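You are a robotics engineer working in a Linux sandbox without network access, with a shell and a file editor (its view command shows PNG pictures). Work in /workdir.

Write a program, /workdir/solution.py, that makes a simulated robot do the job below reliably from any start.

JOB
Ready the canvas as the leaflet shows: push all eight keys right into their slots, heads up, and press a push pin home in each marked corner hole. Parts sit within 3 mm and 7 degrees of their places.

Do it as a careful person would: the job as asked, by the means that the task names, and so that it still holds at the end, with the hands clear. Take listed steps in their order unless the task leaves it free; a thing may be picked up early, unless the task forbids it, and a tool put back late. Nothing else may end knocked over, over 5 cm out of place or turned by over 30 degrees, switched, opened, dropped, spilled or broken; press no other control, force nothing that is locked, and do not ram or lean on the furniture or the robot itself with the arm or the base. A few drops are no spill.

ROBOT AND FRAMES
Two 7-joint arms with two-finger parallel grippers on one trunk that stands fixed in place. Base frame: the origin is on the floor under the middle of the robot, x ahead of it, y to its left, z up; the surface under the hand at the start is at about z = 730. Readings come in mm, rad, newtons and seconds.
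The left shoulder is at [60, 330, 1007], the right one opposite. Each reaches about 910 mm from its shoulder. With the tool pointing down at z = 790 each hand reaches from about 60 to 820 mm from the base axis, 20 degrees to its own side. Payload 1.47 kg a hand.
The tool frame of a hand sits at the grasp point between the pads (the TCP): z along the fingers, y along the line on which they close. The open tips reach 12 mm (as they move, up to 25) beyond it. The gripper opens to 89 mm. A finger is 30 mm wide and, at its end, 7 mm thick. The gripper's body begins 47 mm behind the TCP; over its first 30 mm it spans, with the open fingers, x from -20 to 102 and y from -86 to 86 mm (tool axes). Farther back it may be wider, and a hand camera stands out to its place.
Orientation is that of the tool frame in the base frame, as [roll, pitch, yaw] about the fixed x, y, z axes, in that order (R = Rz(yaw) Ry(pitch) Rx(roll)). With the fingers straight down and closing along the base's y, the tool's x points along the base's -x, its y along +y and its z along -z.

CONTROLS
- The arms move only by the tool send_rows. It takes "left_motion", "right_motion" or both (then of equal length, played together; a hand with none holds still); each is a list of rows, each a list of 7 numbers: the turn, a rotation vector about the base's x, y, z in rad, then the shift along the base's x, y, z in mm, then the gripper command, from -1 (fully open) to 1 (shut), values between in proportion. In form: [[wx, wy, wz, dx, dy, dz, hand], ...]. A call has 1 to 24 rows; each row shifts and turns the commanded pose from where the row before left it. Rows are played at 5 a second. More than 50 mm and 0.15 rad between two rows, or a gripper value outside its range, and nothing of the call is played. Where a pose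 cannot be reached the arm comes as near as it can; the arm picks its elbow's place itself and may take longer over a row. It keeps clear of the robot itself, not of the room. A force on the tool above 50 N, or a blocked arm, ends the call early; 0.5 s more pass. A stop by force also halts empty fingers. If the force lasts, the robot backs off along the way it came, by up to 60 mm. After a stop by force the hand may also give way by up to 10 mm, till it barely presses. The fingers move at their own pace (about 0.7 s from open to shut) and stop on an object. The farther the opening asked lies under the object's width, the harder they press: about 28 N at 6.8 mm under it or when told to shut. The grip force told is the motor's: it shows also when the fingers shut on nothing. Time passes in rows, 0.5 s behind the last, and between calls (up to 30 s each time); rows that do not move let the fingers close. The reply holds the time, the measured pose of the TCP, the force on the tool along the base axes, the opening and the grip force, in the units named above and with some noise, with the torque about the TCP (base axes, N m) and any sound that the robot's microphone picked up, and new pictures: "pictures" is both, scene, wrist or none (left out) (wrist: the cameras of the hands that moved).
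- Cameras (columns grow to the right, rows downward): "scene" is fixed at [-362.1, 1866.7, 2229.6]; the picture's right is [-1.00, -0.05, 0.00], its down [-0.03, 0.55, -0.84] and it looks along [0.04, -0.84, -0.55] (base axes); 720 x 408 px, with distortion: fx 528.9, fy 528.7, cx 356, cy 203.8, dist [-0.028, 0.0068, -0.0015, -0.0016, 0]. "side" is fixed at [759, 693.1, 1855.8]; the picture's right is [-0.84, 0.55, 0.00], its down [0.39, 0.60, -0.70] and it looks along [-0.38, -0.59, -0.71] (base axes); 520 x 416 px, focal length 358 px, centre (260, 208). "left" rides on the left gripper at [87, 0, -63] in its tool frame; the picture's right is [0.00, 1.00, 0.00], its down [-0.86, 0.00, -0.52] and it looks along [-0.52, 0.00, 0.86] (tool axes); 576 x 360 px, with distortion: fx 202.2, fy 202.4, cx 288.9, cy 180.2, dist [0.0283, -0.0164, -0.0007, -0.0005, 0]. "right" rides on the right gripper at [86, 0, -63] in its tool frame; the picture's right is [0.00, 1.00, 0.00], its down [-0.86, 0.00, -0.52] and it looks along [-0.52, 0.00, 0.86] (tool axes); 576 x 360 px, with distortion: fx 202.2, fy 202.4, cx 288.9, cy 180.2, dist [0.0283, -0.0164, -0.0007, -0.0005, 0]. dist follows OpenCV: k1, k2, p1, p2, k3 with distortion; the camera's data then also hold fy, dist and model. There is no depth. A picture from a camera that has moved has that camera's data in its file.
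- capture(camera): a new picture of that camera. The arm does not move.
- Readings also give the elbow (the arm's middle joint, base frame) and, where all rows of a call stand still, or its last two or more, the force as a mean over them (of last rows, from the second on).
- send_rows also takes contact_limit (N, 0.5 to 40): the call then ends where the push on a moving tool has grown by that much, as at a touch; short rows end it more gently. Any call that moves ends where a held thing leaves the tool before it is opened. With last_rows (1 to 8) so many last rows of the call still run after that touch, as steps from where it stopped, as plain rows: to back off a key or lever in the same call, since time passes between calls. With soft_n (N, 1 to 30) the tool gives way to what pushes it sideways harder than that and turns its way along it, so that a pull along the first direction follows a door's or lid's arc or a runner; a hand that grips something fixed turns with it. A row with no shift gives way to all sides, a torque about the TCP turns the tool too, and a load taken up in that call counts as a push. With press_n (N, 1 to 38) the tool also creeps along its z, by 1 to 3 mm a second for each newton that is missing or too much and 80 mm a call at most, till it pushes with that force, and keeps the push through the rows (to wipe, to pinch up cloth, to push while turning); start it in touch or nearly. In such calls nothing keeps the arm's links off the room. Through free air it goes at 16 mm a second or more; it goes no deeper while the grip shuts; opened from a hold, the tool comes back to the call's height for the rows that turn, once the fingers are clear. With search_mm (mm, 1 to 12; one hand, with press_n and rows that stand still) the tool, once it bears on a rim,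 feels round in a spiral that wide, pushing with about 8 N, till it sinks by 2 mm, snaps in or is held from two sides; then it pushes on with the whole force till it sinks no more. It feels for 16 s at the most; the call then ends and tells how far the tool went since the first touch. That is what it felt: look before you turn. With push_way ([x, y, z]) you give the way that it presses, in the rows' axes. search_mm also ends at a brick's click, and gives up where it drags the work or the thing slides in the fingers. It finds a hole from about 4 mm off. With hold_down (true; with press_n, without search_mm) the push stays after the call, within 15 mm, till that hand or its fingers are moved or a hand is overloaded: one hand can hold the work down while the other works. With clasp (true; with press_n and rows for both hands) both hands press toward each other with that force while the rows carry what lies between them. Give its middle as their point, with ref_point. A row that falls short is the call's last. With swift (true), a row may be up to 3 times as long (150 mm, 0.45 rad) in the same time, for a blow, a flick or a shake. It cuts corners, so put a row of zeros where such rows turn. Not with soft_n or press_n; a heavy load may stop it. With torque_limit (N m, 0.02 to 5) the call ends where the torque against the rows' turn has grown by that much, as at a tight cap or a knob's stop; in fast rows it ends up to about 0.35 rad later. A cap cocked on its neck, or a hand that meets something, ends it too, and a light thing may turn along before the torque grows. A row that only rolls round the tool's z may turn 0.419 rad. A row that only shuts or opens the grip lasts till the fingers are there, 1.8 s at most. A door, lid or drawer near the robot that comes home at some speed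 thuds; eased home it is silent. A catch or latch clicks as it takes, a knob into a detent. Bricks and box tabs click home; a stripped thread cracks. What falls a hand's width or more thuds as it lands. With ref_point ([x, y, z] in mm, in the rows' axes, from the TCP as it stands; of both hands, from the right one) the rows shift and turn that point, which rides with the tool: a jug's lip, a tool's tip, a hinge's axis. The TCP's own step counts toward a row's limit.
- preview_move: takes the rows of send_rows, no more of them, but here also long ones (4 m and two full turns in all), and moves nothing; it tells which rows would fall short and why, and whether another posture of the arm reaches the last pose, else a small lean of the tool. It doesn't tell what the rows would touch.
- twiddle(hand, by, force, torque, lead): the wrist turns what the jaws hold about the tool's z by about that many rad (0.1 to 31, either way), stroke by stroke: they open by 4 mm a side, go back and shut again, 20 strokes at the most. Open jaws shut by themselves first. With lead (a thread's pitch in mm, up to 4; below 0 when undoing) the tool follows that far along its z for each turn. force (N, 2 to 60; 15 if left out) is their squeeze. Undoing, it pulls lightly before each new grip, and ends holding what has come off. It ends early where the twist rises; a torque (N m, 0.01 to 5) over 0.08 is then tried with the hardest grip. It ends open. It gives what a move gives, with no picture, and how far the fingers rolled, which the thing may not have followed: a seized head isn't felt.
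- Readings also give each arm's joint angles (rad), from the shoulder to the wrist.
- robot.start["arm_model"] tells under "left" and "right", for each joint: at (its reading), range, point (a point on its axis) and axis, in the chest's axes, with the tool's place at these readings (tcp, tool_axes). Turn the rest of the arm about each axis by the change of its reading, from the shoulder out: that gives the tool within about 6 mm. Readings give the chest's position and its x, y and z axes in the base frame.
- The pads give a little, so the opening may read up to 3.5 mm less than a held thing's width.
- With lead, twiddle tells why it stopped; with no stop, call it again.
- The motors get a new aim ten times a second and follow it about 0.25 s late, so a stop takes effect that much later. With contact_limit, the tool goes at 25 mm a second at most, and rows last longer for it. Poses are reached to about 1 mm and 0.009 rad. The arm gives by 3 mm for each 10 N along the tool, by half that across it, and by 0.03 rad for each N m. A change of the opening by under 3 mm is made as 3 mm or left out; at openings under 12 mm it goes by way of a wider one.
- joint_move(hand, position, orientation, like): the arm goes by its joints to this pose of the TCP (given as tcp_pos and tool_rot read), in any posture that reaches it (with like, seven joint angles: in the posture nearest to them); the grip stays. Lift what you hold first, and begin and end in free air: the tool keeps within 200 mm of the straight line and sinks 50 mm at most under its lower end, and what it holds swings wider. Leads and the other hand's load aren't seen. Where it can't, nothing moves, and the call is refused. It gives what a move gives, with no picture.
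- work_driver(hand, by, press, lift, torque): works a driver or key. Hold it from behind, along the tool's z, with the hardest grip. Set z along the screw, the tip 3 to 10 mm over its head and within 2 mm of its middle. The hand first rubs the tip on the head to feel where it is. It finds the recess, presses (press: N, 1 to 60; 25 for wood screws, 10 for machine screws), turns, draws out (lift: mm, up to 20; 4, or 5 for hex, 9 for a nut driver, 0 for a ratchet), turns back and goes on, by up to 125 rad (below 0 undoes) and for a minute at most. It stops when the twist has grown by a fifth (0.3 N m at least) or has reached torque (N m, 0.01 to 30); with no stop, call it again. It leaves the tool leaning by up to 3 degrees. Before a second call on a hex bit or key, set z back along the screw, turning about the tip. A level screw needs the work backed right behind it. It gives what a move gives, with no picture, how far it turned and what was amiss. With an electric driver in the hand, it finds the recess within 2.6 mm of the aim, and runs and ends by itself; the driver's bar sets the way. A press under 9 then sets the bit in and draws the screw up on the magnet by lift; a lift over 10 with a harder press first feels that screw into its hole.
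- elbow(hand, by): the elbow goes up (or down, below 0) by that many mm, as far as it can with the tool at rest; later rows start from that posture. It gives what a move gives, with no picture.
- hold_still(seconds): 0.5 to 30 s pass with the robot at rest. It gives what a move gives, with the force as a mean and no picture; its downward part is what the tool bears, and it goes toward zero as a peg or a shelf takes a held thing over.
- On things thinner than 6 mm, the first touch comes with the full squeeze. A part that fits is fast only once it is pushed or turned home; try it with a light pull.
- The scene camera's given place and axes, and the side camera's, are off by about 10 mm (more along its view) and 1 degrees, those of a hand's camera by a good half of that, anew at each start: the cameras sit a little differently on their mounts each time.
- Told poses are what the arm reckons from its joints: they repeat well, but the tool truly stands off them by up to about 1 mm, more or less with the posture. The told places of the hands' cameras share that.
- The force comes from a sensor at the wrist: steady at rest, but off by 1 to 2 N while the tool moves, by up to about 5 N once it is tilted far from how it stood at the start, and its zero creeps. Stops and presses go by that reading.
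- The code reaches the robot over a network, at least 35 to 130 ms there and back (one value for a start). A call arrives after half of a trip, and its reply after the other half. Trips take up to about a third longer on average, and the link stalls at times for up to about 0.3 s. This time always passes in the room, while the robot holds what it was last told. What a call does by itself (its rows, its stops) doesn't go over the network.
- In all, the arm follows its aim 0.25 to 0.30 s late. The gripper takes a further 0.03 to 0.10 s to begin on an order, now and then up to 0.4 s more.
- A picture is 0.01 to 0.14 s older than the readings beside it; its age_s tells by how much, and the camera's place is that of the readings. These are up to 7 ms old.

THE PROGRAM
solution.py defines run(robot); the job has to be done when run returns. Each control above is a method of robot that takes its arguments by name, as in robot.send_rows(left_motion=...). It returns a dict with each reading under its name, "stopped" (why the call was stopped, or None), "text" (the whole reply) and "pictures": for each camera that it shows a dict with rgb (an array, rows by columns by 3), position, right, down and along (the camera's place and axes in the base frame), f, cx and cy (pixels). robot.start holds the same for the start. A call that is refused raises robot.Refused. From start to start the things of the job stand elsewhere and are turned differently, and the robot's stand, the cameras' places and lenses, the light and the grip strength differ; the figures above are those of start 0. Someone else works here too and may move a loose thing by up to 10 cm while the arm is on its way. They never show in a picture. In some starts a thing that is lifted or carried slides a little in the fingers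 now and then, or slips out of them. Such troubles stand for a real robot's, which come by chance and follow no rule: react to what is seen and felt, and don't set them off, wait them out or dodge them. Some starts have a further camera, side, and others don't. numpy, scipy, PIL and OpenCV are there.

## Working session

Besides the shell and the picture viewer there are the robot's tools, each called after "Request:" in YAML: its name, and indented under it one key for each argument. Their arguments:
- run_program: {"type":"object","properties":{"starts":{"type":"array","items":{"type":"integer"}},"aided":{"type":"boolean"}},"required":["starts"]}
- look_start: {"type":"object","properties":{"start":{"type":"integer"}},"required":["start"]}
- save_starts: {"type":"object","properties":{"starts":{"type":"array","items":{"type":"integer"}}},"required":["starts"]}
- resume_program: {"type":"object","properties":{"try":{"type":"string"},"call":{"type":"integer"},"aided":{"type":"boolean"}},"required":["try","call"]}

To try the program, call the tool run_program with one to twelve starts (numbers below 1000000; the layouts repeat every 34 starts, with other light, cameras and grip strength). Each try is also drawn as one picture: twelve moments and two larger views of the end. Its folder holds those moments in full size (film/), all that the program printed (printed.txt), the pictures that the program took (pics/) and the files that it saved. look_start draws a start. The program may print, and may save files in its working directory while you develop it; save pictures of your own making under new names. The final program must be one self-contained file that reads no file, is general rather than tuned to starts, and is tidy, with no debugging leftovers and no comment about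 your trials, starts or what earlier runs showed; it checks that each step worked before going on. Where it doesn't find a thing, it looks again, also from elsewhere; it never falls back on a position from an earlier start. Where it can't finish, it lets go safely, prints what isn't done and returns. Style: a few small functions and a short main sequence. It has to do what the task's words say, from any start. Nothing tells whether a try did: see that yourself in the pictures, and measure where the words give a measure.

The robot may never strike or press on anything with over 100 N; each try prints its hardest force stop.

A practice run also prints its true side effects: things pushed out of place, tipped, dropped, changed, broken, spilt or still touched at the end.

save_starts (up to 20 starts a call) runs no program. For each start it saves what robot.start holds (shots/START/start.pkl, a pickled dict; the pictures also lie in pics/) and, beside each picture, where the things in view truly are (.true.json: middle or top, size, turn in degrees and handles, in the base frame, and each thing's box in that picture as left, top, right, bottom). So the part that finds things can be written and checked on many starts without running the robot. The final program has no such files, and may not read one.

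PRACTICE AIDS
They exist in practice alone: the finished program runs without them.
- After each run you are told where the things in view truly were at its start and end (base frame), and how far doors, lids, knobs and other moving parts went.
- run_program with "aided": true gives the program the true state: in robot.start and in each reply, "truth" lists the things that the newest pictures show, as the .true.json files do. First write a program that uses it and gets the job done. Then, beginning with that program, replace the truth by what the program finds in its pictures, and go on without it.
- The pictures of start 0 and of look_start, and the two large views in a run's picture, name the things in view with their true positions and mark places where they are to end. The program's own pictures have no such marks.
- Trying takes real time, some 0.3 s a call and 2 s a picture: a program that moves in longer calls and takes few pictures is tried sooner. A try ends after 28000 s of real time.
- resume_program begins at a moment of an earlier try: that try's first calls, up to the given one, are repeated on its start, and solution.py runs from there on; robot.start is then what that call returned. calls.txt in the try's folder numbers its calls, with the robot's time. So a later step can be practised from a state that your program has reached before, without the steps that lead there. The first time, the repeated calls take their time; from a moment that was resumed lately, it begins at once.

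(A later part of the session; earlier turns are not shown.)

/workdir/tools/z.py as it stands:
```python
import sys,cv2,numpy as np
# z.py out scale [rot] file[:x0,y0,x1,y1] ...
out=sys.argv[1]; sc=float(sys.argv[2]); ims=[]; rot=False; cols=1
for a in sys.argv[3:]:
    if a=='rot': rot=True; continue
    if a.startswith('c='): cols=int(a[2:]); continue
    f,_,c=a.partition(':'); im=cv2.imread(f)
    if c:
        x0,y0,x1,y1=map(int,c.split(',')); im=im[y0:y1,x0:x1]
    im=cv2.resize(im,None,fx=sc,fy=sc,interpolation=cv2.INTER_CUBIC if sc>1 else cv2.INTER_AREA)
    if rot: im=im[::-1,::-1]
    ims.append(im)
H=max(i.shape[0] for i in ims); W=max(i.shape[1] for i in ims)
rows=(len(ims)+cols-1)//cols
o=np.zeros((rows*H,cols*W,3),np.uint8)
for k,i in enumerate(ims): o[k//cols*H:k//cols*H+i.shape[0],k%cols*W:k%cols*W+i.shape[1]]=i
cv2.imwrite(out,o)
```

Request:
run_program:
  starts: [34,36,37,40,43,47,52,55,56,61,63,64]
  aided: true

```text
start 34: the program ran to its end; ended at 36 s after 28 calls; force stops 0; side effects: none; picture: runs/010_start34/film.png
truly, at the start (base frame, mm): canvas key middle [501.0, 233.0, 748.0], turned -94.0 degrees; canvas key middle [501.0, -193.0, 748.0], turned 93.0 degrees; canvas key middle [554.0, 233.0, 748.0], turned -85.0 degrees; canvas key middle [554.0, -193.0, 748.0], turned 88.0 degrees; canvas key middle [611.0, 233.0, 748.0], turned -94.0 degrees; canvas key middle [611.0, -193.0, 748.0], turned 93.0 degrees; canvas key middle [664.0, 233.0, 748.0], turned -85.0 degrees; canvas key middle [664.0, -193.0, 748.0], turned 88.0 degrees; push pin middle [453.0, 135.0, 751.0], turned -173.0 degrees; push pin middle [423.0, 67.0, 743.0], turned 156.0 degrees; push pin middle [475.0, -10.0, 764.0], turned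 -90.0 degrees; push pin middle [408.0, -103.0, 740.0], turned -126.0 degrees; deep canvas middle [630.0, 20.0, 759.0], turned -90.0 degrees; canvas parts board middle [600.0, 20.0, 743.0], turned -90.0 degrees
truly, at the end (base frame, mm): canvas key middle [501.0, 233.0, 748.0], turned -94.0 degrees; canvas key middle [501.0, -193.0, 748.0], turned 93.0 degrees; canvas key middle [554.0, 233.0, 748.0], turned -85.0 degrees; canvas key middle [554.0, -193.0, 748.0], turned 88.0 degrees; canvas key middle [611.0, 233.0, 748.0], turned -94.0 degrees; canvas key middle [611.0, -193.0, 748.0], turned 93.0 degrees; canvas key middle [664.0, 233.0, 748.0], turned -85.0 degrees; canvas key middle [664.0, -193.0, 748.0], turned 88.0 degrees; push pin middle [453.0, 135.0, 751.0], turned -173.0 degrees; push pin middle [423.0, 67.0, 743.0], turned 156.0 degrees; push pin middle [475.0, -10.0, 764.0], turned -90.0 degrees; push pin middle [408.0, -103.0, 740.0], turned -126.0 degrees; deep canvas middle [630.0, 20.0, 759.0], turned -90.0 degrees; canvas parts board middle [600.0, 20.0, 743.0], turned -90.0 degrees; canvas leaflet middle [943.0, -32.0, 863.0], turned -100.0 degrees; purple poured coaster middle [665.0, -705.0, 734.0], turned -86.0 degrees
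35.5

start 36: the program ran to its end; ended at 37 s after 28 calls; force stops 0; side effects: none; picture: runs/010_start36/film.png
truly, at the start (base frame, mm): canvas key middle [501.0, 183.0, 748.0], turned -94.0 degrees; canvas key middle [470.0, -254.0, 748.0], turned -175.0 degrees; canvas key middle [554.0, 183.0, 748.0], turned -85.0 degrees; canvas key middle [554.0, -243.0, 748.0], turned 88.0 degrees; canvas key middle [611.0, 183.0, 748.0], turned -94.0 degrees; canvas key middle [611.0, -243.0, 748.0], turned 93.0 degrees; canvas key middle [664.0, 183.0, 748.0], turned -85.0 degrees; canvas key middle [664.0, -243.0, 748.0], turned 88.0 degrees; push pin middle [496.0, 73.0, 752.0], turned -82.0 degrees; push pin middle [475.0, 0.0, 764.0], turned -90.0 degrees; push pin middle [475.0, -60.0, 764.0], turned -90.0 degrees; push pin middle [425.0, -182.0, 743.0], turned 146.0 degrees; deep canvas middle [630.0, -30.0, 759.0], turned -90.0 degrees; canvas parts board middle [600.0, -30.0, 743.0], turned -90.0 degrees
truly, at the end (base frame, mm): canvas key middle [501.0, 183.0, 748.0], turned -94.0 degrees; canvas key middle [470.0, -254.0, 748.0], turned -175.0 degrees; canvas key middle [554.0, 183.0, 748.0], turned -85.0 degrees; canvas key middle [554.0, -243.0, 748.0], turned 88.0 degrees; canvas key middle [611.0, 183.0, 748.0], turned -94.0 degrees; canvas key middle [611.0, -243.0, 748.0], turned 93.0 degrees; canvas key middle [664.0, 183.0, 748.0], turned -85.0 degrees; canvas key middle [664.0, -243.0, 748.0], turned 88.0 degrees; push pin middle [496.0, 73.0, 752.0], turned -82.0 degrees; push pin middle [475.0, 0.0, 764.0], turned -90.0 degrees; push pin middle [475.0, -60.0, 764.0], turned -90.0 degrees; push pin middle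 [425.0, -182.0, 743.0], turned 146.0 degrees; deep canvas middle [630.0, -30.0, 759.0], turned -90.0 degrees; canvas parts board middle [600.0, -30.0, 743.0], turned -90.0 degrees; canvas leaflet middle [947.0, 23.0, 863.0], turned -87.0 degrees
37.2

start 37: the program ran to its end; ended at 36 s after 28 calls; force stops 0; side effects: none; picture: runs/010_start37/film.png
truly, at the start (base frame, mm): canvas key middle [501.0, 133.0, 748.0], turned -94.0 degrees; canvas key middle [481.0, -296.0, 748.0], turned 122.0 degrees; canvas key middle [554.0, 133.0, 748.0], turned -85.0 degrees; canvas key middle [554.0, -293.0, 748.0], turned 88.0 degrees; canvas key middle [611.0, 133.0, 748.0], turned -94.0 degrees; canvas key middle [611.0, -293.0, 748.0], turned 93.0 degrees; canvas key middle [664.0, 133.0, 748.0], turned -85.0 degrees; canvas key middle [664.0, -293.0, 748.0], turned 88.0 degrees; push pin middle [432.0, -3.0, 748.0], turned -151.0 degrees; push pin middle [475.0, -50.0, 764.0], turned -90.0 degrees; push pin middle [475.0, -110.0, 764.0], turned -90.0 degrees; push pin middle [425.0, -213.0, 743.0], turned -125.0 degrees; deep canvas middle [630.0, -80.0, 759.0], turned -90.0 degrees; canvas parts board middle [600.0, -80.0, 743.0], turned -90.0 degrees
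truly, at the end (base frame, mm): canvas key middle [501.0, 133.0, 748.0], turned -94.0 degrees; canvas key middle [481.0, -296.0, 748.0], turned 122.0 degrees; canvas key middle [554.0, 133.0, 748.0], turned -85.0 degrees; canvas key middle [554.0, -293.0, 748.0], turned 88.0 degrees; canvas key middle [611.0, 133.0, 748.0], turned -94.0 degrees; canvas key middle [611.0, -293.0, 748.0], turned 93.0 degrees; canvas key middle [664.0, 133.0, 748.0], turned -85.0 degrees; canvas key middle [664.0, -293.0, 748.0], turned 88.0 degrees; push pin middle [432.0, -3.0, 748.0], turned -151.0 degrees; push pin middle [475.0, -50.0, 764.0], turned -90.0 degrees; push pin middle [475.0, -110.0, 764.0], turned -90.0 degrees; push pin middle [425.0, -213.0, 743.0], turned -125.0 degrees; deep canvas middle [630.0, -80.0, 759.0], turned -90.0 degrees; canvas parts board middle [600.0, -80.0, 743.0], turned -90.0 degrees; canvas leaflet middle [928.0, -54.0, 863.0], turned -88.0 degrees
35.7

start 40: the program ran to its end; ended at 35 s after 28 calls; force stops 0; side effects: none; picture: runs/010_start40/film.png
truly, at the start (base frame, mm): canvas key middle [401.0, 283.0, 748.0], turned -94.0 degrees; canvas key middle [401.0, -143.0, 748.0], turned 93.0 degrees; canvas key middle [454.0, 283.0, 748.0], turned -85.0 degrees; canvas key middle [454.0, -143.0, 748.0], turned 88.0 degrees; canvas key middle [511.0, 283.0, 748.0], turned -94.0 degrees; canvas key middle [511.0, -143.0, 748.0], turned 93.0 degrees; canvas key middle [564.0, 283.0, 748.0], turned -85.0 degrees; canvas key middle [564.0, -143.0, 748.0], turned 88.0 degrees; push pin middle [389.0, 195.0, 751.0], turned 52.0 degrees; push pin middle [375.0, 100.0, 764.0], turned -90.0 degrees; push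 pin middle [334.0, 26.0, 748.0], turned -174.0 degrees; push pin middle [333.0, -23.0, 748.0], turned -165.0 degrees; deep canvas middle [530.0, 70.0, 759.0], turned -90.0 degrees; canvas parts board middle [500.0, 70.0, 743.0], turned -90.0 degrees
truly, at the end (base frame, mm): canvas key middle [401.0, 283.0, 748.0], turned -94.0 degrees; canvas key middle [401.0, -143.0, 748.0], turned 93.0 degrees; canvas key middle [454.0, 283.0, 748.0], turned -85.0 degrees; canvas key middle [454.0, -143.0, 748.0], turned 88.0 degrees; canvas key middle [511.0, 283.0, 748.0], turned -94.0 degrees; canvas key middle [511.0, -143.0, 748.0], turned 93.0 degrees; canvas key middle [564.0, 283.0, 748.0], turned -85.0 degrees; canvas key middle [564.0, -143.0, 748.0], turned 88.0 degrees; push pin middle [389.0, 195.0, 751.0], turned 52.0 degrees; push pin middle [375.0, 100.0, 764.0], turned -90.0 degrees; push pin middle [334.0, 26.0, 748.0], turned -174.0 degrees; push pin middle [333.0, -23.0, 748.0], turned -165.0 degrees; deep canvas middle [530.0, 70.0, 759.0], turned -90.0 degrees; canvas parts board middle [500.0, 70.0, 743.0], turned -90.0 degrees; purple poured coaster middle [565.0, -655.0, 734.0], turned -86.0 degrees; canvas leaflet middle [822.0, 134.0, 863.0], turned -83.0 degrees
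35.2

start 43: the program ran to its end; ended at 37 s after 28 calls; force stops 0; side effects: none; picture: runs/010_start43/film.png
truly, at the start (base frame, mm): canvas key middle [551.0, 133.0, 748.0], turned -94.0 degrees; canvas key middle [551.0, -293.0, 748.0], turned 93.0 degrees; canvas key middle [604.0, 133.0, 748.0], turned -85.0 degrees; canvas key middle [604.0, -293.0, 748.0], turned 88.0 degrees; canvas key middle [661.0, 133.0, 748.0], turned -94.0 degrees; canvas key middle [661.0, -293.0, 748.0], turned 93.0 degrees; canvas key middle [714.0, 133.0, 748.0], turned -85.0 degrees; canvas key middle [714.0, -293.0, 748.0], turned 88.0 degrees; push pin middle [497.0, 13.0, 751.0], turned 153.0 degrees; push pin middle [494.0, -43.0, 750.0], turned 175.0 degrees; push pin middle [525.0, -110.0, 764.0], turned -90.0 degrees; push pin middle [461.0, -198.0, 740.0], turned -161.0 degrees; canvas parts board middle [650.0, -80.0, 743.0], turned -90.0 degrees; deep canvas middle [680.0, -80.0, 759.0], turned -90.0 degrees
truly, at the end (base frame, mm): canvas key middle [551.0, 133.0, 748.0], turned -94.0 degrees; canvas key middle [551.0, -293.0, 748.0], turned 93.0 degrees; canvas key middle [604.0, 133.0, 748.0], turned -85.0 degrees; canvas key middle [604.0, -293.0, 748.0], turned 88.0 degrees; canvas key middle [661.0, 133.0, 748.0], turned -94.0 degrees; canvas key middle [661.0, -293.0, 748.0], turned 93.0 degrees; canvas key middle [714.0, 133.0, 748.0], turned -85.0 degrees; canvas key middle [714.0, -293.0, 748.0], turned 88.0 degrees; push pin middle [497.0, 13.0, 751.0], turned 153.0 degrees; push pin middle [494.0, -43.0, 750.0], turned 175.0 degrees; push pin middle [525.0, -110.0, 764.0], turned -90.0 degrees; push pin middle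 [461.0, -198.0, 740.0], turned -161.0 degrees; deep canvas middle [680.0, -80.0, 759.0], turned -90.0 degrees; canvas parts board middle [650.0, -80.0, 743.0], turned -90.0 degrees; canvas leaflet middle [974.0, -132.0, 863.0], turned -77.0 degrees
36.7

start 47: the program ran to its end; ended at 40 s after 29 calls; force stops 0; side effects: none; picture: runs/010_start47/film.png
truly, at the start (base frame, mm): canvas key middle [351.0, 333.0, 748.0], turned -94.0 degrees; canvas key middle [351.0, -93.0, 748.0], turned 93.0 degrees; canvas key middle [404.0, 333.0, 748.0], turned -85.0 degrees; canvas key middle [405.0, -93.0, 748.0], turned 88.0 degrees; canvas key middle [461.0, 333.0, 748.0], turned -94.0 degrees; canvas key middle [461.0, -93.0, 748.0], turned 93.0 degrees; canvas key middle [514.0, 333.0, 748.0], turned -85.0 degrees; canvas key middle [515.0, -93.0, 748.0], turned 88.0 degrees; push pin middle [257.0, 244.0, 740.0], turned 161.0 degrees; push pin middle [325.0, 150.0, 764.0], turned -90.0 degrees; push pin middle [325.0, 90.0, 764.0], turned -90.0 degrees; push pin middle [268.0, 40.0, 750.0], turned -168.0 degrees; deep canvas middle [480.0, 120.0, 759.0], turned -90.0 degrees; canvas parts board middle [450.0, 120.0, 743.0], turned -90.0 degrees; canvas leaflet middle [752.0, 75.0, 863.0], turned -87.0 degrees
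truly, at the end (base frame, mm): canvas key middle [351.0, 333.0, 748.0], turned -94.0 degrees; canvas key middle [351.0, -93.0, 748.0], turned 93.0 degrees; canvas key middle [404.0, 333.0, 748.0], turned -85.0 degrees; canvas key middle [405.0, -93.0, 748.0], turned 88.0 degrees; canvas key middle [461.0, 333.0, 748.0], turned -94.0 degrees; canvas key middle [461.0, -93.0, 748.0], turned 93.0 degrees; canvas key middle [514.0, 333.0, 748.0], turned -85.0 degrees; canvas key middle [515.0, -93.0, 748.0], turned 88.0 degrees; push pin middle [257.0, 244.0, 740.0], turned 161.0 degrees; push pin middle [325.0, 150.0, 764.0], turned -90.0 degrees; push pin middle [325.0, 90.0, 764.0], turned -90.0 degrees; push pin middle [268.0, 40.0, 750.0], turned -168.0 degrees; deep canvas middle [480.0, 120.0, 759.0], turned -90.0 degrees; canvas parts board middle [450.0, 120.0, 743.0], turned -90.0 degrees; purple poured coaster middle [515.0, -605.0, 734.0], turned -86.0 degrees; canvas leaflet middle [752.0, 75.0, 863.0], turned -87.0 degrees
39.6

start 52: the program ran to its end; ended at 37 s after 28 calls; force stops 0; side effects: none; picture: runs/010_start52/film.png
truly, at the start (base frame, mm): canvas key middle [551.0, 183.0, 748.0], turned -94.0 degrees; canvas key middle [509.0, -246.0, 748.0], turned 112.0 degrees; canvas key middle [604.0, 183.0, 748.0], turned -85.0 degrees; canvas key middle [604.0, -243.0, 748.0], turned 88.0 degrees; canvas key middle [661.0, 183.0, 748.0], turned -94.0 degrees; canvas key middle [661.0, -243.0, 748.0], turned 93.0 degrees; canvas key middle [714.0, 183.0, 748.0], turned -85.0 degrees; canvas key middle [714.0, -243.0, 748.0], turned 88.0 degrees; push pin middle [459.0, 82.0, 740.0], turned 116.0 degrees;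 push pin middle [470.0, 13.0, 743.0], turned 172.0 degrees; push pin middle [481.0, -69.0, 748.0], turned 151.0 degrees; push pin middle [525.0, -115.0, 764.0], turned -90.0 degrees; canvas parts board middle [650.0, -30.0, 743.0], turned -90.0 degrees; deep canvas middle [680.0, -30.0, 759.0], turned -90.0 degrees
truly, at the end (base frame, mm): canvas key middle [551.0, 183.0, 748.0], turned -94.0 degrees; canvas key middle [509.0, -246.0, 748.0], turned 112.0 degrees; canvas key middle [604.0, 183.0, 748.0], turned -85.0 degrees; canvas key middle [604.0, -243.0, 748.0], turned 88.0 degrees; canvas key middle [661.0, 183.0, 748.0], turned -94.0 degrees; canvas key middle [661.0, -243.0, 748.0], turned 93.0 degrees; canvas key middle [714.0, 183.0, 748.0], turned -85.0 degrees; canvas key middle [714.0, -243.0, 748.0], turned 88.0 degrees; push pin middle [459.0, 82.0, 740.0], turned 116.0 degrees; push pin middle [470.0, 13.0, 743.0], turned 172.0 degrees; push pin middle [481.0, -69.0, 748.0], turned 151.0 degrees; push pin middle [525.0, -115.0, 764.0], turned -90.0 degrees; deep canvas middle [680.0, -30.0, 759.0], turned -90.0 degrees; canvas parts board middle [650.0, -30.0, 743.0], turned -90.0 degrees; canvas leaflet middle [981.0, 27.0, 863.0], turned -80.0 degrees
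36.9

start 55: the program ran to its end; ended at 40 s after 29 calls; force stops 0; side effects: none; picture: runs/010_start55/film.png
truly, at the start (base frame, mm): canvas key middle [383.0, 336.0, 748.0], turned -9.0 degrees; canvas key middle [451.0, -93.0, 748.0], turned 93.0 degrees; canvas key middle [504.0, 333.0, 748.0], turned -85.0 degrees; canvas key middle [505.0, -93.0, 748.0], turned 88.0 degrees; canvas key middle [561.0, 333.0, 748.0], turned -94.0 degrees; canvas key middle [561.0, -93.0, 748.0], turned 93.0 degrees; canvas key middle [614.0, 333.0, 748.0], turned -85.0 degrees; canvas key middle [615.0, -93.0, 748.0], turned 88.0 degrees; push pin middle [394.0, 213.0, 751.0], turned -172.0 degrees; push pin middle [425.0, 150.0, 764.0], turned -90.0 degrees; push pin middle [425.0, 90.0, 764.0], turned -90.0 degrees; push pin middle [426.0, -25.0, 751.0], turned -107.0 degrees; deep canvas middle [580.0, 120.0, 759.0], turned -90.0 degrees; canvas parts board middle [550.0, 120.0, 743.0], turned -90.0 degrees; canvas leaflet middle [848.0, 138.0, 863.0], turned -92.0 degrees
truly, at the end (base frame, mm): canvas key middle [383.0, 336.0, 748.0], turned -9.0 degrees; canvas key middle [451.0, -93.0, 748.0], turned 93.0 degrees; canvas key middle [504.0, 333.0, 748.0], turned -85.0 degrees; canvas key middle [505.0, -93.0, 748.0], turned 88.0 degrees; canvas key middle [561.0, 333.0, 748.0], turned -94.0 degrees; canvas key middle [561.0, -93.0, 748.0], turned 93.0 degrees; canvas key middle [614.0, 333.0, 748.0], turned -85.0 degrees; canvas key middle [615.0, -93.0, 748.0], turned 88.0 degrees; push pin middle [394.0, 213.0, 751.0], turned -172.0 degrees; push pin middle [425.0, 150.0, 764.0], turned -90.0 degrees; push pin middle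 [425.0, 90.0, 764.0], turned -90.0 degrees; push pin middle [426.0, -25.0, 751.0], turned -107.0 degrees; deep canvas middle [580.0, 120.0, 759.0], turned -90.0 degrees; canvas parts board middle [550.0, 120.0, 743.0], turned -90.0 degrees; canvas leaflet middle [848.0, 138.0, 863.0], turned -92.0 degrees; purple poured coaster middle [615.0, -605.0, 734.0], turned -86.0 degrees
39.8

start 56: the program ran to its end; ended at 36 s after 28 calls; force stops 0; side effects: none; picture: runs/010_start56/film.png
truly, at the start (base frame, mm): canvas key middle [429.0, 239.0, 748.0], turned -173.0 degrees; canvas key middle [501.0, -193.0, 748.0], turned 93.0 degrees; canvas key middle [554.0, 233.0, 748.0], turned -85.0 degrees; canvas key middle [554.0, -193.0, 748.0], turned 88.0 degrees; canvas key middle [611.0, 233.0, 748.0], turned -94.0 degrees; canvas key middle [611.0, -193.0, 748.0], turned 93.0 degrees; canvas key middle [664.0, 233.0, 748.0], turned -85.0 degrees; canvas key middle [664.0, -193.0, 748.0], turned 88.0 degrees; push pin middle [462.0, 157.0, 751.0], turned 113.0 degrees; push pin middle [444.0, 55.0, 750.0], turned 173.0 degrees; push pin middle [475.0, -10.0, 764.0], turned -90.0 degrees; push pin middle [454.0, -45.0, 751.0], turned -24.0 degrees; deep canvas middle [630.0, 20.0, 759.0], turned -90.0 degrees; canvas parts board middle [600.0, 20.0, 743.0], turned -90.0 degrees
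truly, at the end (base frame, mm): canvas key middle [429.0, 239.0, 748.0], turned -173.0 degrees; canvas key middle [501.0, -193.0, 748.0], turned 93.0 degrees; canvas key middle [554.0, 233.0, 748.0], turned -85.0 degrees; canvas key middle [554.0, -193.0, 748.0], turned 88.0 degrees; canvas key middle [611.0, 233.0, 748.0], turned -94.0 degrees; canvas key middle [611.0, -193.0, 748.0], turned 93.0 degrees; canvas key middle [664.0, 233.0, 748.0], turned -85.0 degrees; canvas key middle [664.0, -193.0, 748.0], turned 88.0 degrees; push pin middle [462.0, 157.0, 751.0], turned 113.0 degrees; push pin middle [444.0, 55.0, 750.0], turned 173.0 degrees; push pin middle [475.0, -10.0, 764.0], turned -90.0 degrees; push pin middle [454.0, -45.0, 751.0], turned -24.0 degrees; deep canvas middle [630.0, 20.0, 759.0], turned -90.0 degrees; canvas parts board middle [600.0, 20.0, 743.0], turned -90.0 degrees; canvas leaflet middle [916.0, 50.0, 863.0], turned -85.0 degrees; purple poured coaster middle [665.0, -705.0, 734.0], turned -86.0 degrees
36.1

start 61: the program ran to its end; ended at 34 s after 28 calls; force stops 0; side effects: none; picture: runs/010_start61/film.png
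truly, at the start (base frame, mm): canvas key middle [315.0, 279.0, 738.0], turned -83.0 degrees; canvas key middle [401.0, -143.0, 748.0], turned 93.0 degrees; canvas key middle [454.0, 283.0, 748.0], turned -85.0 degrees; canvas key middle [454.0, -143.0, 748.0], turned 88.0 degrees; canvas key middle [511.0, 283.0, 748.0], turned -94.0 degrees; canvas key middle [511.0, -143.0, 748.0], turned 93.0 degrees; canvas key middle [564.0, 283.0, 748.0], turned -85.0 degrees; canvas key middle [564.0, -143.0, 748.0], turned 88.0 degrees; push pin middle [314.0, 224.0, 740.0], turned 157.0 degrees; push pin middle [375.0, 100.0, 764.0], turned -90.0 degrees; push pin middle [375.0, 40.0, 764.0], turned -90.0 degrees; push pin middle [361.0, 9.0, 751.0], turned 131.0 degrees; deep canvas middle [530.0, 70.0, 759.0], turned -90.0 degrees; canvas parts board middle [500.0, 70.0, 743.0], turned -90.0 degrees
truly, at the end (base frame, mm): canvas key middle [315.0, 279.0, 738.0], turned -83.0 degrees; canvas key middle [401.0, -143.0, 748.0], turned 93.0 degrees; canvas key middle [454.0, 283.0, 748.0], turned -85.0 degrees; canvas key middle [454.0, -143.0, 748.0], turned 88.0 degrees; canvas key middle [511.0, 283.0, 748.0], turned -94.0 degrees; canvas key middle [511.0, -143.0, 748.0], turned 93.0 degrees; canvas key middle [564.0, 283.0, 748.0], turned -85.0 degrees; canvas key middle [564.0, -143.0, 748.0], turned 88.0 degrees; push pin middle [314.0, 224.0, 740.0], turned 157.0 degrees; push pin middle [375.0, 100.0, 764.0], turned -90.0 degrees; push pin middle [375.0, 40.0, 764.0], turned -90.0 degrees; push pin middle [361.0, 9.0, 751.0], turned 131.0 degrees; deep canvas middle [530.0, 70.0, 759.0], turned -90.0 degrees; canvas parts board middle [500.0, 70.0, 743.0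], turned -90.0 degrees; purple poured coaster middle [565.0, -655.0, 734.0], turned -86.0 degrees; canvas leaflet middle [810.0, 77.0, 863.0], turned -82.0 degrees
34.2

start 63: the program ran to its end; ended at 34 s after 28 calls; force stops 0; side effects: none; picture: runs/010_start63/film.png
truly, at the start (base frame, mm): canvas key middle [401.0, 283.0, 748.0], turned -94.0 degrees; canvas key middle [390.0, -158.0, 748.0], turned -58.0 degrees; canvas key middle [454.0, 283.0, 748.0], turned -85.0 degrees; canvas key middle [455.0, -143.0, 748.0], turned 88.0 degrees; canvas key middle [511.0, 283.0, 748.0], turned -94.0 degrees; canvas key middle [511.0, -143.0, 748.0], turned 93.0 degrees; canvas key middle [564.0, 283.0, 748.0], turned -85.0 degrees; canvas key middle [565.0, -143.0, 748.0], turned 88.0 degrees; push pin middle [372.0, 192.0, 751.0], turned -171.0 degrees; push pin middle [375.0, 100.0, 764.0], turned -90.0 degrees; push pin middle [351.0, 36.0, 755.0], turned 160.0 degrees; push pin middle [339.0, -60.0, 751.0], turned -133.0 degrees; deep canvas middle [530.0, 70.0, 759.0], turned -90.0 degrees; canvas parts board middle [500.0, 70.0, 743.0], turned -90.0 degrees; canvas leaflet middle [853.0, 26.0, 863.0], turned -91.0 degrees
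truly, at the end (base frame, mm): canvas key middle [401.0, 283.0, 748.0], turned -94.0 degrees; canvas key middle [390.0, -158.0, 748.0], turned -58.0 degrees; canvas key middle [454.0, 283.0, 748.0], turned -85.0 degrees; canvas key middle [455.0, -143.0, 748.0], turned 88.0 degrees; canvas key middle [511.0, 283.0, 748.0], turned -94.0 degrees; canvas key middle [511.0, -143.0, 748.0], turned 93.0 degrees; canvas key middle [564.0, 283.0, 748.0], turned -85.0 degrees; canvas key middle [565.0, -143.0, 748.0], turned 88.0 degrees; push pin middle [372.0, 192.0, 751.0], turned -171.0 degrees; push pin middle [375.0, 100.0, 764.0], turned -90.0 degrees; push pin middle [351.0, 36.0, 755.0], turned 160.0 degrees; push pin middle [339.0, -60.0, 751.0], turned -133.0 degrees; deep canvas middle [530.0, 70.0, 759.0], turned -90.0 degrees; canvas parts board middle [500.0, 70.0, 743.0], turned -90.0 degrees; purple poured coaster middle [565.0, -655.0, 734.0], turned -86.0 degrees; canvas leaflet middle [853.0, 26.0, 863.0], turned -91.0 degrees
34.0

start 64: the program ran to its end; ended at 35 s after 28 calls; force stops 0; side effects: none; picture: runs/010_start64/film.png
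truly, at the start (base frame, mm): canvas key middle [314.0, 244.0, 748.0], turned 35.0 degrees; canvas key middle [351.0, -193.0, 748.0], turned 93.0 degrees; canvas key middle [404.0, 233.0, 748.0], turned -85.0 degrees; canvas key middle [404.0, -193.0, 748.0], turned 88.0 degrees; canvas key middle [461.0, 233.0, 748.0], turned -94.0 degrees; canvas key middle [461.0, -193.0, 748.0], turned 93.0 degrees; canvas key middle [552.0, 207.0, 748.0], turned -22.0 degrees; canvas key middle [514.0, -193.0, 748.0], turned 88.0 degrees; push pin middle [284.0, 152.0, 748.0], turned 155.0 degrees; push pin middle [297.0, 65.0, 751.0], turned 135.0 degrees; push pin middle [262.0, -18.0, 740.0], turned 26.0 degrees; push pin middle [290.0, -118.0, 751.0], turned 121.0 degrees; deep canvas middle [480.0, 20.0, 759.0], turned -90.0 degrees; canvas parts board middle [450.0, 20.0, 743.0], turned -90.0 degrees; canvas leaflet middle [783.0, 118.0, 863.0], turned -102.0 degrees
truly, at the end (base frame, mm): canvas key middle [314.0, 244.0, 748.0], turned 35.0 degrees; canvas key middle [351.0, -193.0, 748.0], turned 93.0 degrees; canvas key middle [404.0, 233.0, 748.0], turned -85.0 degrees; canvas key middle [404.0, -193.0, 748.0], turned 88.0 degrees; canvas key middle [461.0, 233.0, 748.0], turned -94.0 degrees; canvas key middle [461.0, -193.0, 748.0], turned 93.0 degrees; canvas key middle [552.0, 207.0, 748.0], turned -22.0 degrees; canvas key middle [514.0, -193.0, 748.0], turned 88.0 degrees; push pin middle [284.0, 152.0, 748.0], turned 155.0 degrees; push pin middle [297.0, 65.0, 751.0], turned 135.0 degrees; push pin middle [262.0, -18.0, 740.0], turned 26.0 degrees; push pin middle [290.0, -118.0, 751.0], turned 121.0 degrees; deep canvas middle [480.0, 20.0, 759.0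], turned -90.0 degrees; canvas parts board middle [450.0, 20.0, 743.0], turned -90.0 degrees; purple poured coaster middle [515.0, -705.0, 734.0], turned -86.0 degrees; canvas leaflet middle [783.0, 118.0, 863.0], turned -102.0 degrees
34.5
```

```bash
cd /workdir; ls -l --time-style=full-iso runs/010*/l3.png runs/010*/start.pkl | awk '{print $7,$9}' | sort
```

```text
22:42:49.960730579 runs/010_start40/start.pkl
22:42:50.662613817 runs/010_start36/start.pkl
22:42:53.521331787 runs/010_start34/start.pkl
22:42:54.363038656 runs/010_start43/start.pkl
22:43:47.562251095 runs/010_start52/start.pkl
22:43:48.264074934 runs/010_start37/start.pkl
22:43:48.356264428 runs/010_start55/start.pkl
22:43:50.459114683 runs/010_start47/start.pkl
22:43:50.948334703 runs/010_start40/l3.png
22:43:56.228334895 runs/010_start34/l3.png
22:43:56.732334914 runs/010_start36/l3.png
22:43:57.892334956 runs/010_start43/l3.png
22:44:34.824899338 runs/010_start61/start.pkl
22:44:36.141391410 runs/010_start64/start.pkl
22:44:36.278207832 runs/010_start63/start.pkl
22:44:36.971116940 runs/010_start56/start.pkl
22:44:38.748675965 runs/010_start37/l3.png
22:44:41.244744486 runs/010_start52/l3.png
22:44:43.933865965 runs/010_start55/l3.png
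22:44:49.880508821 runs/010_start47/l3.png
22:45:28.580863524 runs/010_start61/l3.png
22:45:30.660447740 runs/010_start63/l3.png
22:45:33.385156878 runs/010_start64/l3.png
22:45:35.416338521 runs/010_start56/l3.png
```

```bash
cd /workdir; python3 tools/z.py view/a.png 0.85 c=4 $(for s in 64 61; do for h in r l; do for k in 0 1 2 3; do echo runs/010_start$s/$h$k.png; done; done; done); python3 tools/z.py view/b.png 0.85 c=4 $(for s in 34 36 37 40 43 47 52 55 56 61 63 64; do echo runs/010_start$s/l3.png; done)
```

```text
(no output)
```

View /workdir/view/a.png

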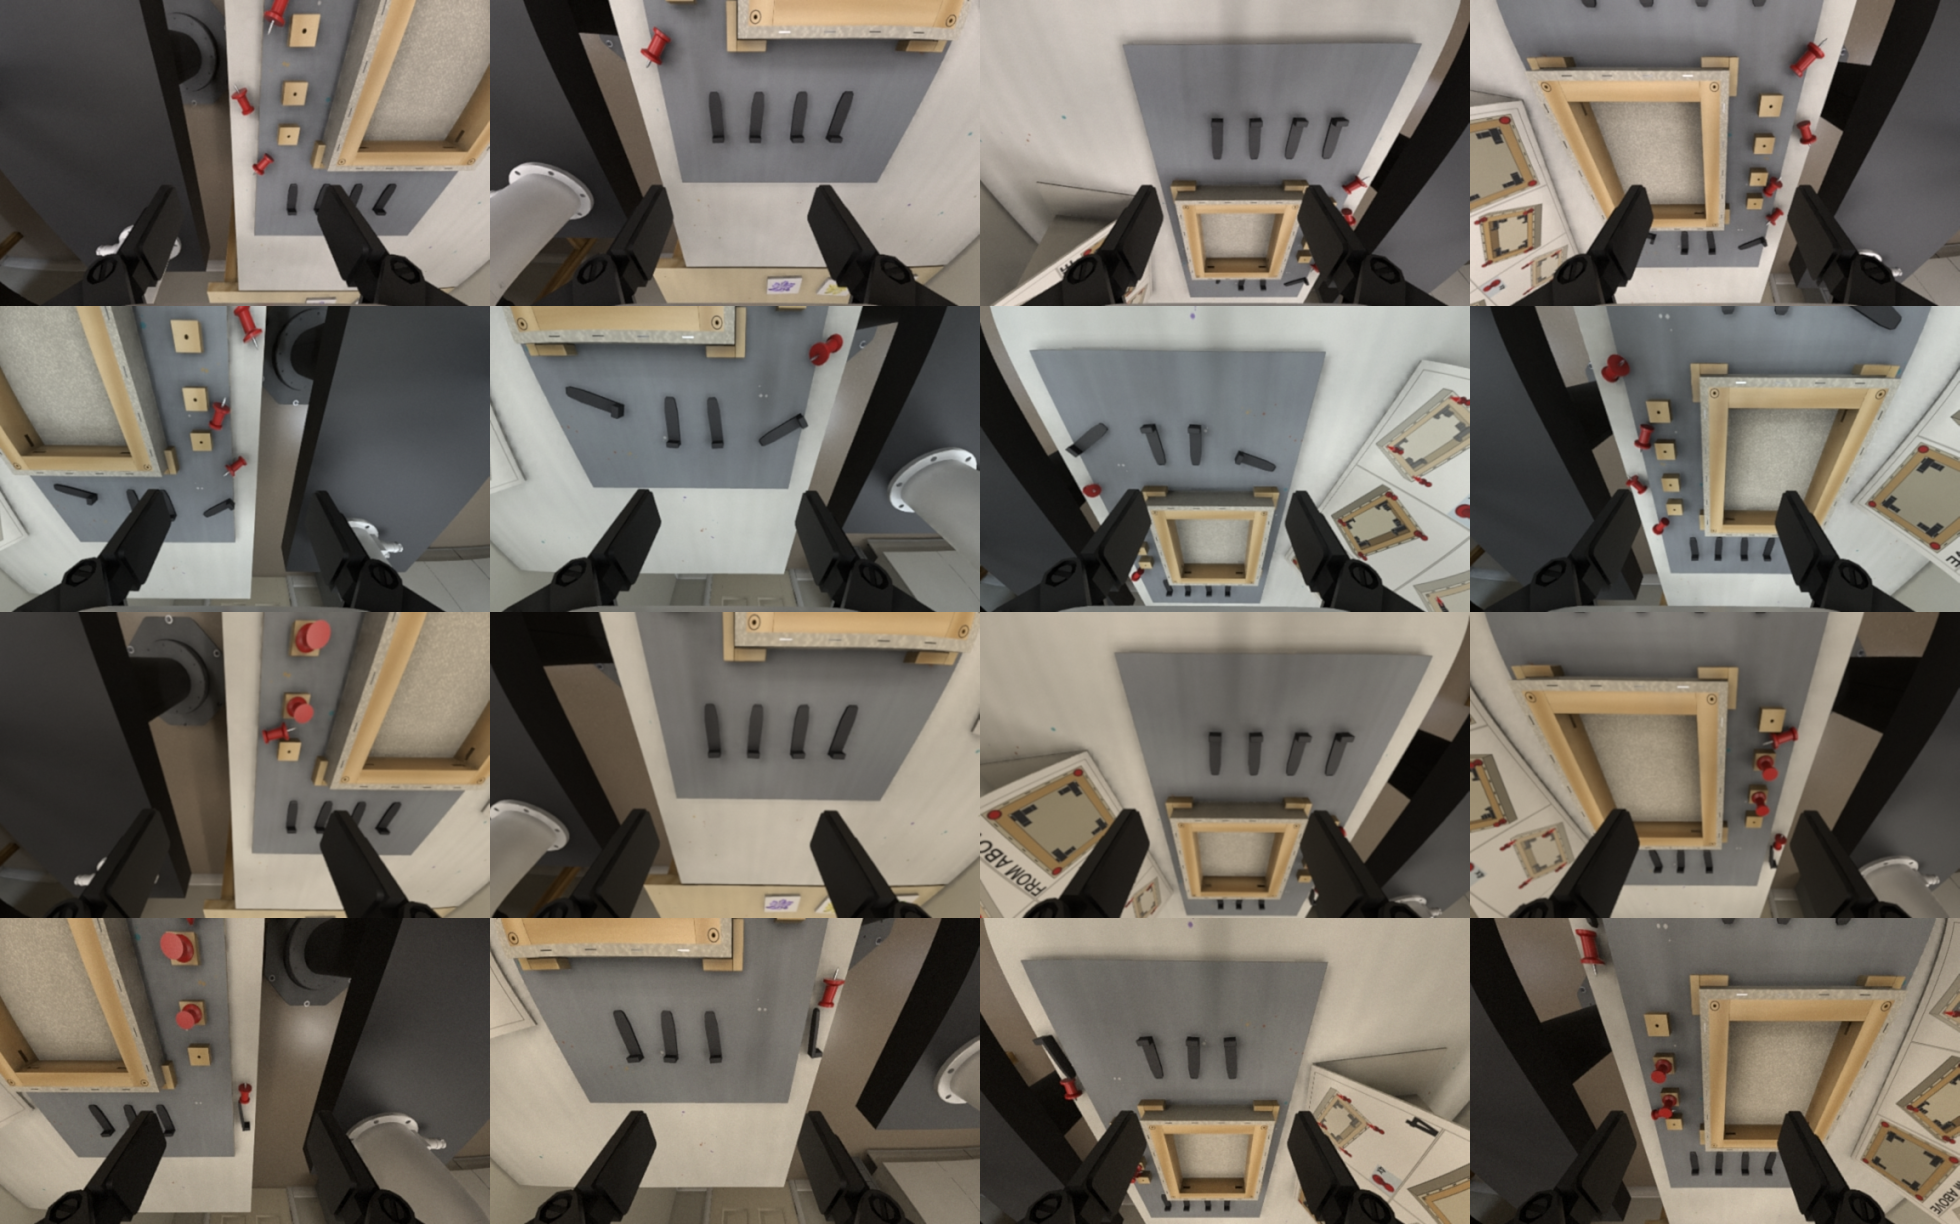

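View /workdir/view/b.png

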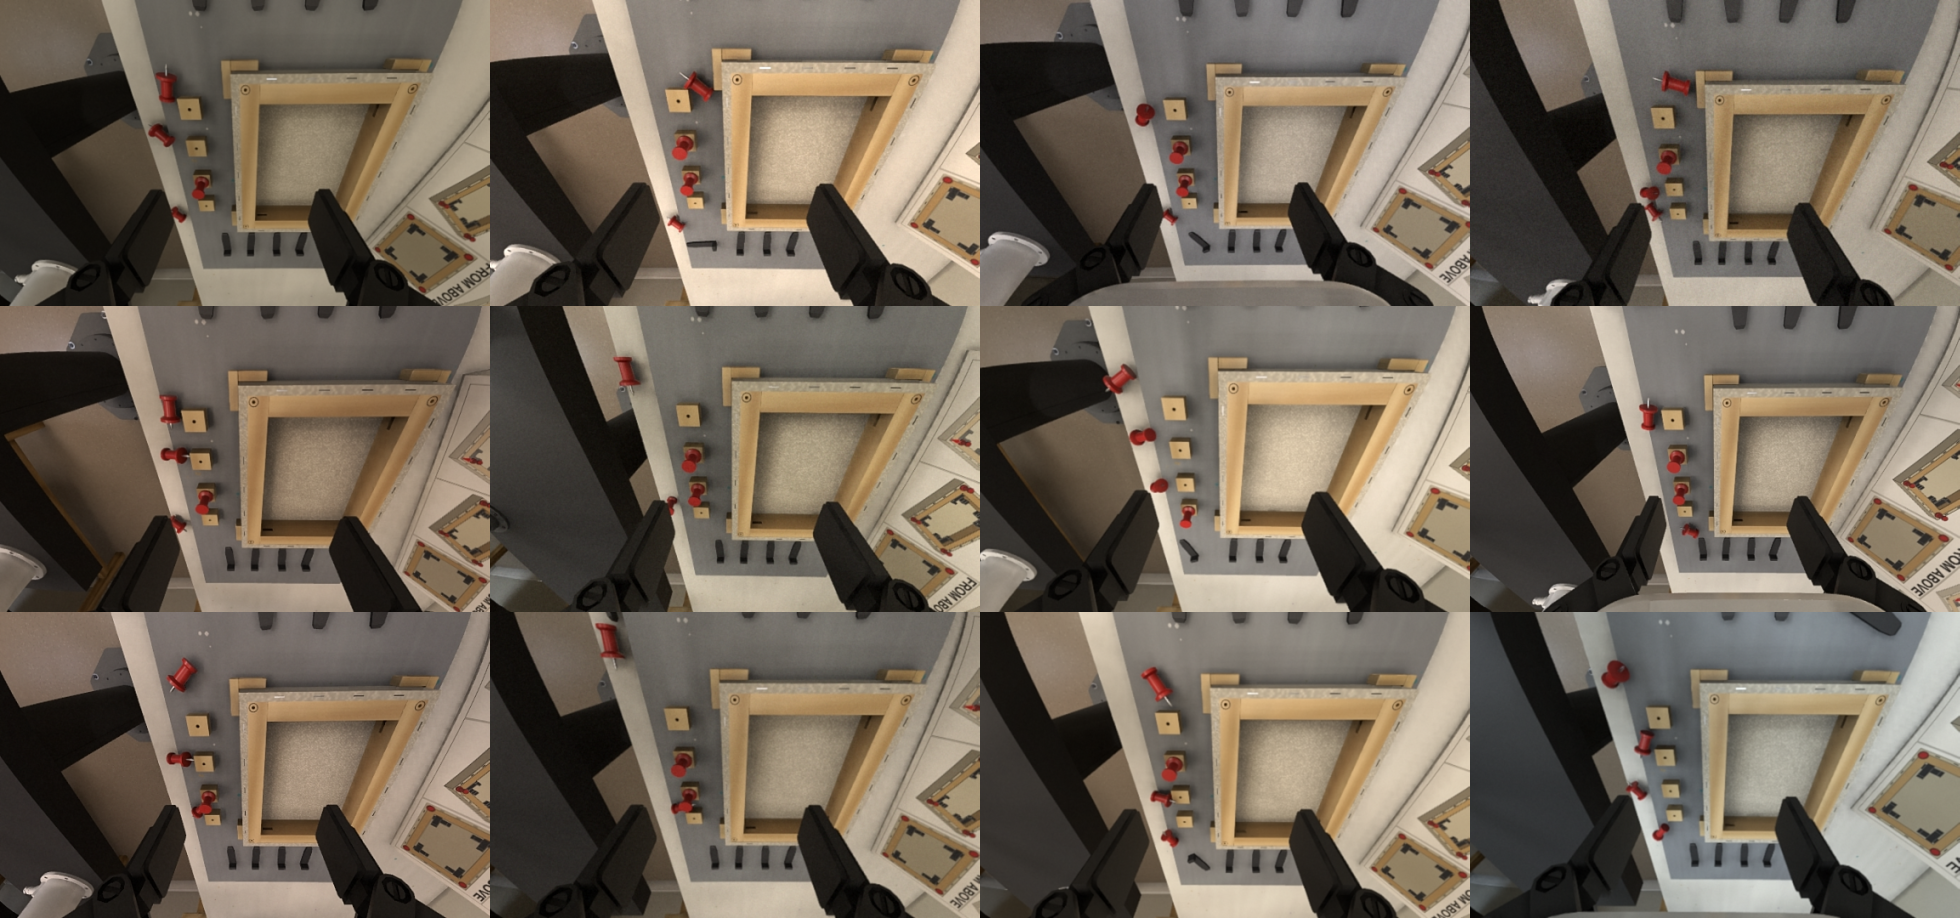

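```bash
cd /workdir; cat tools/fitfinger.py | head -40; sed -n 1,12p tools/fitpin.py; python3 - <<'E'
import cv2,numpy as np
o=[]
for s,h in ((64,'r'),(43,'l'),(37,'l')):
    a=np.max([cv2.imread(f'runs/010_start{s}/{h}{k}.png') for k in range(4)],0)[190:,60:520]
    o.append(cv2.resize((255*(a/255)**.6).astype(np.uint8),None,fx=3,fy=3,interpolation=cv2.INTER_CUBIC))
cv2.imwrite('view/a.png',np.vstack(o))
E
```

```text
exec(open('/workdir/tools/fitshape.py').read().split("if __name__")[0])
def fingers(g,v):
    pt,pw,pz,W,t0,t1,rz,rw,r0,r1,zt_open,zt_mid,gap,dx,dy,dz=g
    w=v.w/2+gap; zt=(zt_open if v.w>80 else 25.2 if v.w<15 else zt_mid); out=[]
    for s in (1,-1):
        m=np.array([1,s,1])
        out+=[(box([-pw,pw],[w,w+pt+1],[zt-pz,zt-34]))*m,
              np.vstack([box([-W,W],[w+pt,w+t0],[zt]),box([-W,W],[w+pt,w+t1],[zt-34])])*m,
              np.vstack([box([-rw,rw],[w+pt,w+r0],[zt-rz]),box([-rw,rw],[w+pt,w+r1],[zt-40])])*m]
    return [o+[dx,dy,dz] for o in out]
def keep(v,o,S):
    z=np.array([S[int(k)][int(a),2]*(1-t)+S[int(k)][int(b),2]*t for k,a,b,t in o[:,:4]])
    return z>S[1][:,2].max()-24
R='/workdir/runs/006_start20/'; Q='/workdir/runs/005_start20/'
items=[]
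for f,w in ((R+'closed',0),(R+'s_out',None),(R+'k_above',None),(Q+'r04',88.8),(Q+'r00',88.8),(Q+'r03',88.8),(Q+'r01',88.8),(R+'k_up2',None)):
    v=V(f+'.pkl',CAL20); v.w=v.r['right_width'] if w is None else w; items.append((v,v.tool)); print(v.w)
fit(items,fingers,np.array([1.7,15,1.2,15,6.5,6.5,10,7,13,13,11,25.5,0,0,0,-1]),np.array([.1,.1,.1,.01,1,1,5,4,4,4,1,1,.3,1,1,1]),'dark',2,ps=(.0001,.0001,.0001,.01,.01,.01),save=2.4,spans=(4,4,2.5,1.5,1.2,1.2),keep=keep)
exec(open('/workdir/tools/fitshape.py').read().split("if __name__")[0])
def pin(g,v=None):
    a,b,rw,rw2,c,d,rc,H,rb=g
    return [lathe((11,0),(11,a),(rb,b)),lathe((rw,a),(rw2,d)),lathe((rw2,c),(rc,d),(rc,H))]
def P(c,yaw,tilt,head):
    return shift(*c)@turn('z',head)@turn('y',tilt)@shift(z=-7.5)
R='/workdir/runs/004_start0/'; Q='/workdir/runs/005_start20/'
import sys; sys.path.insert(0,'/workdir/tools'); import geo
vs=[geo.View(R+f'v{i}.pkl','right') for i in range(5)]
x,H,_,_=geo.ba(vs,np.array([[630+a*86.5,20+b*112,777.] for a in (1,-1) for b in (1,-1)]),fix=True)
v3,v4=V(R+'v3.pkl',x),V(R+'v4.pkl',x)
items=[(v4,P([453,135,751],0,86,-83)),(v4,P([423,67,743],0,69,-24)),(v3,P([423,67,743],0,69,-24)),(v3,P([408,-103,740],0,94,-36)),(v4,P([475,-10,764],0,0,0)),(v3,P([475,-10,764],0,0,0))]
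```

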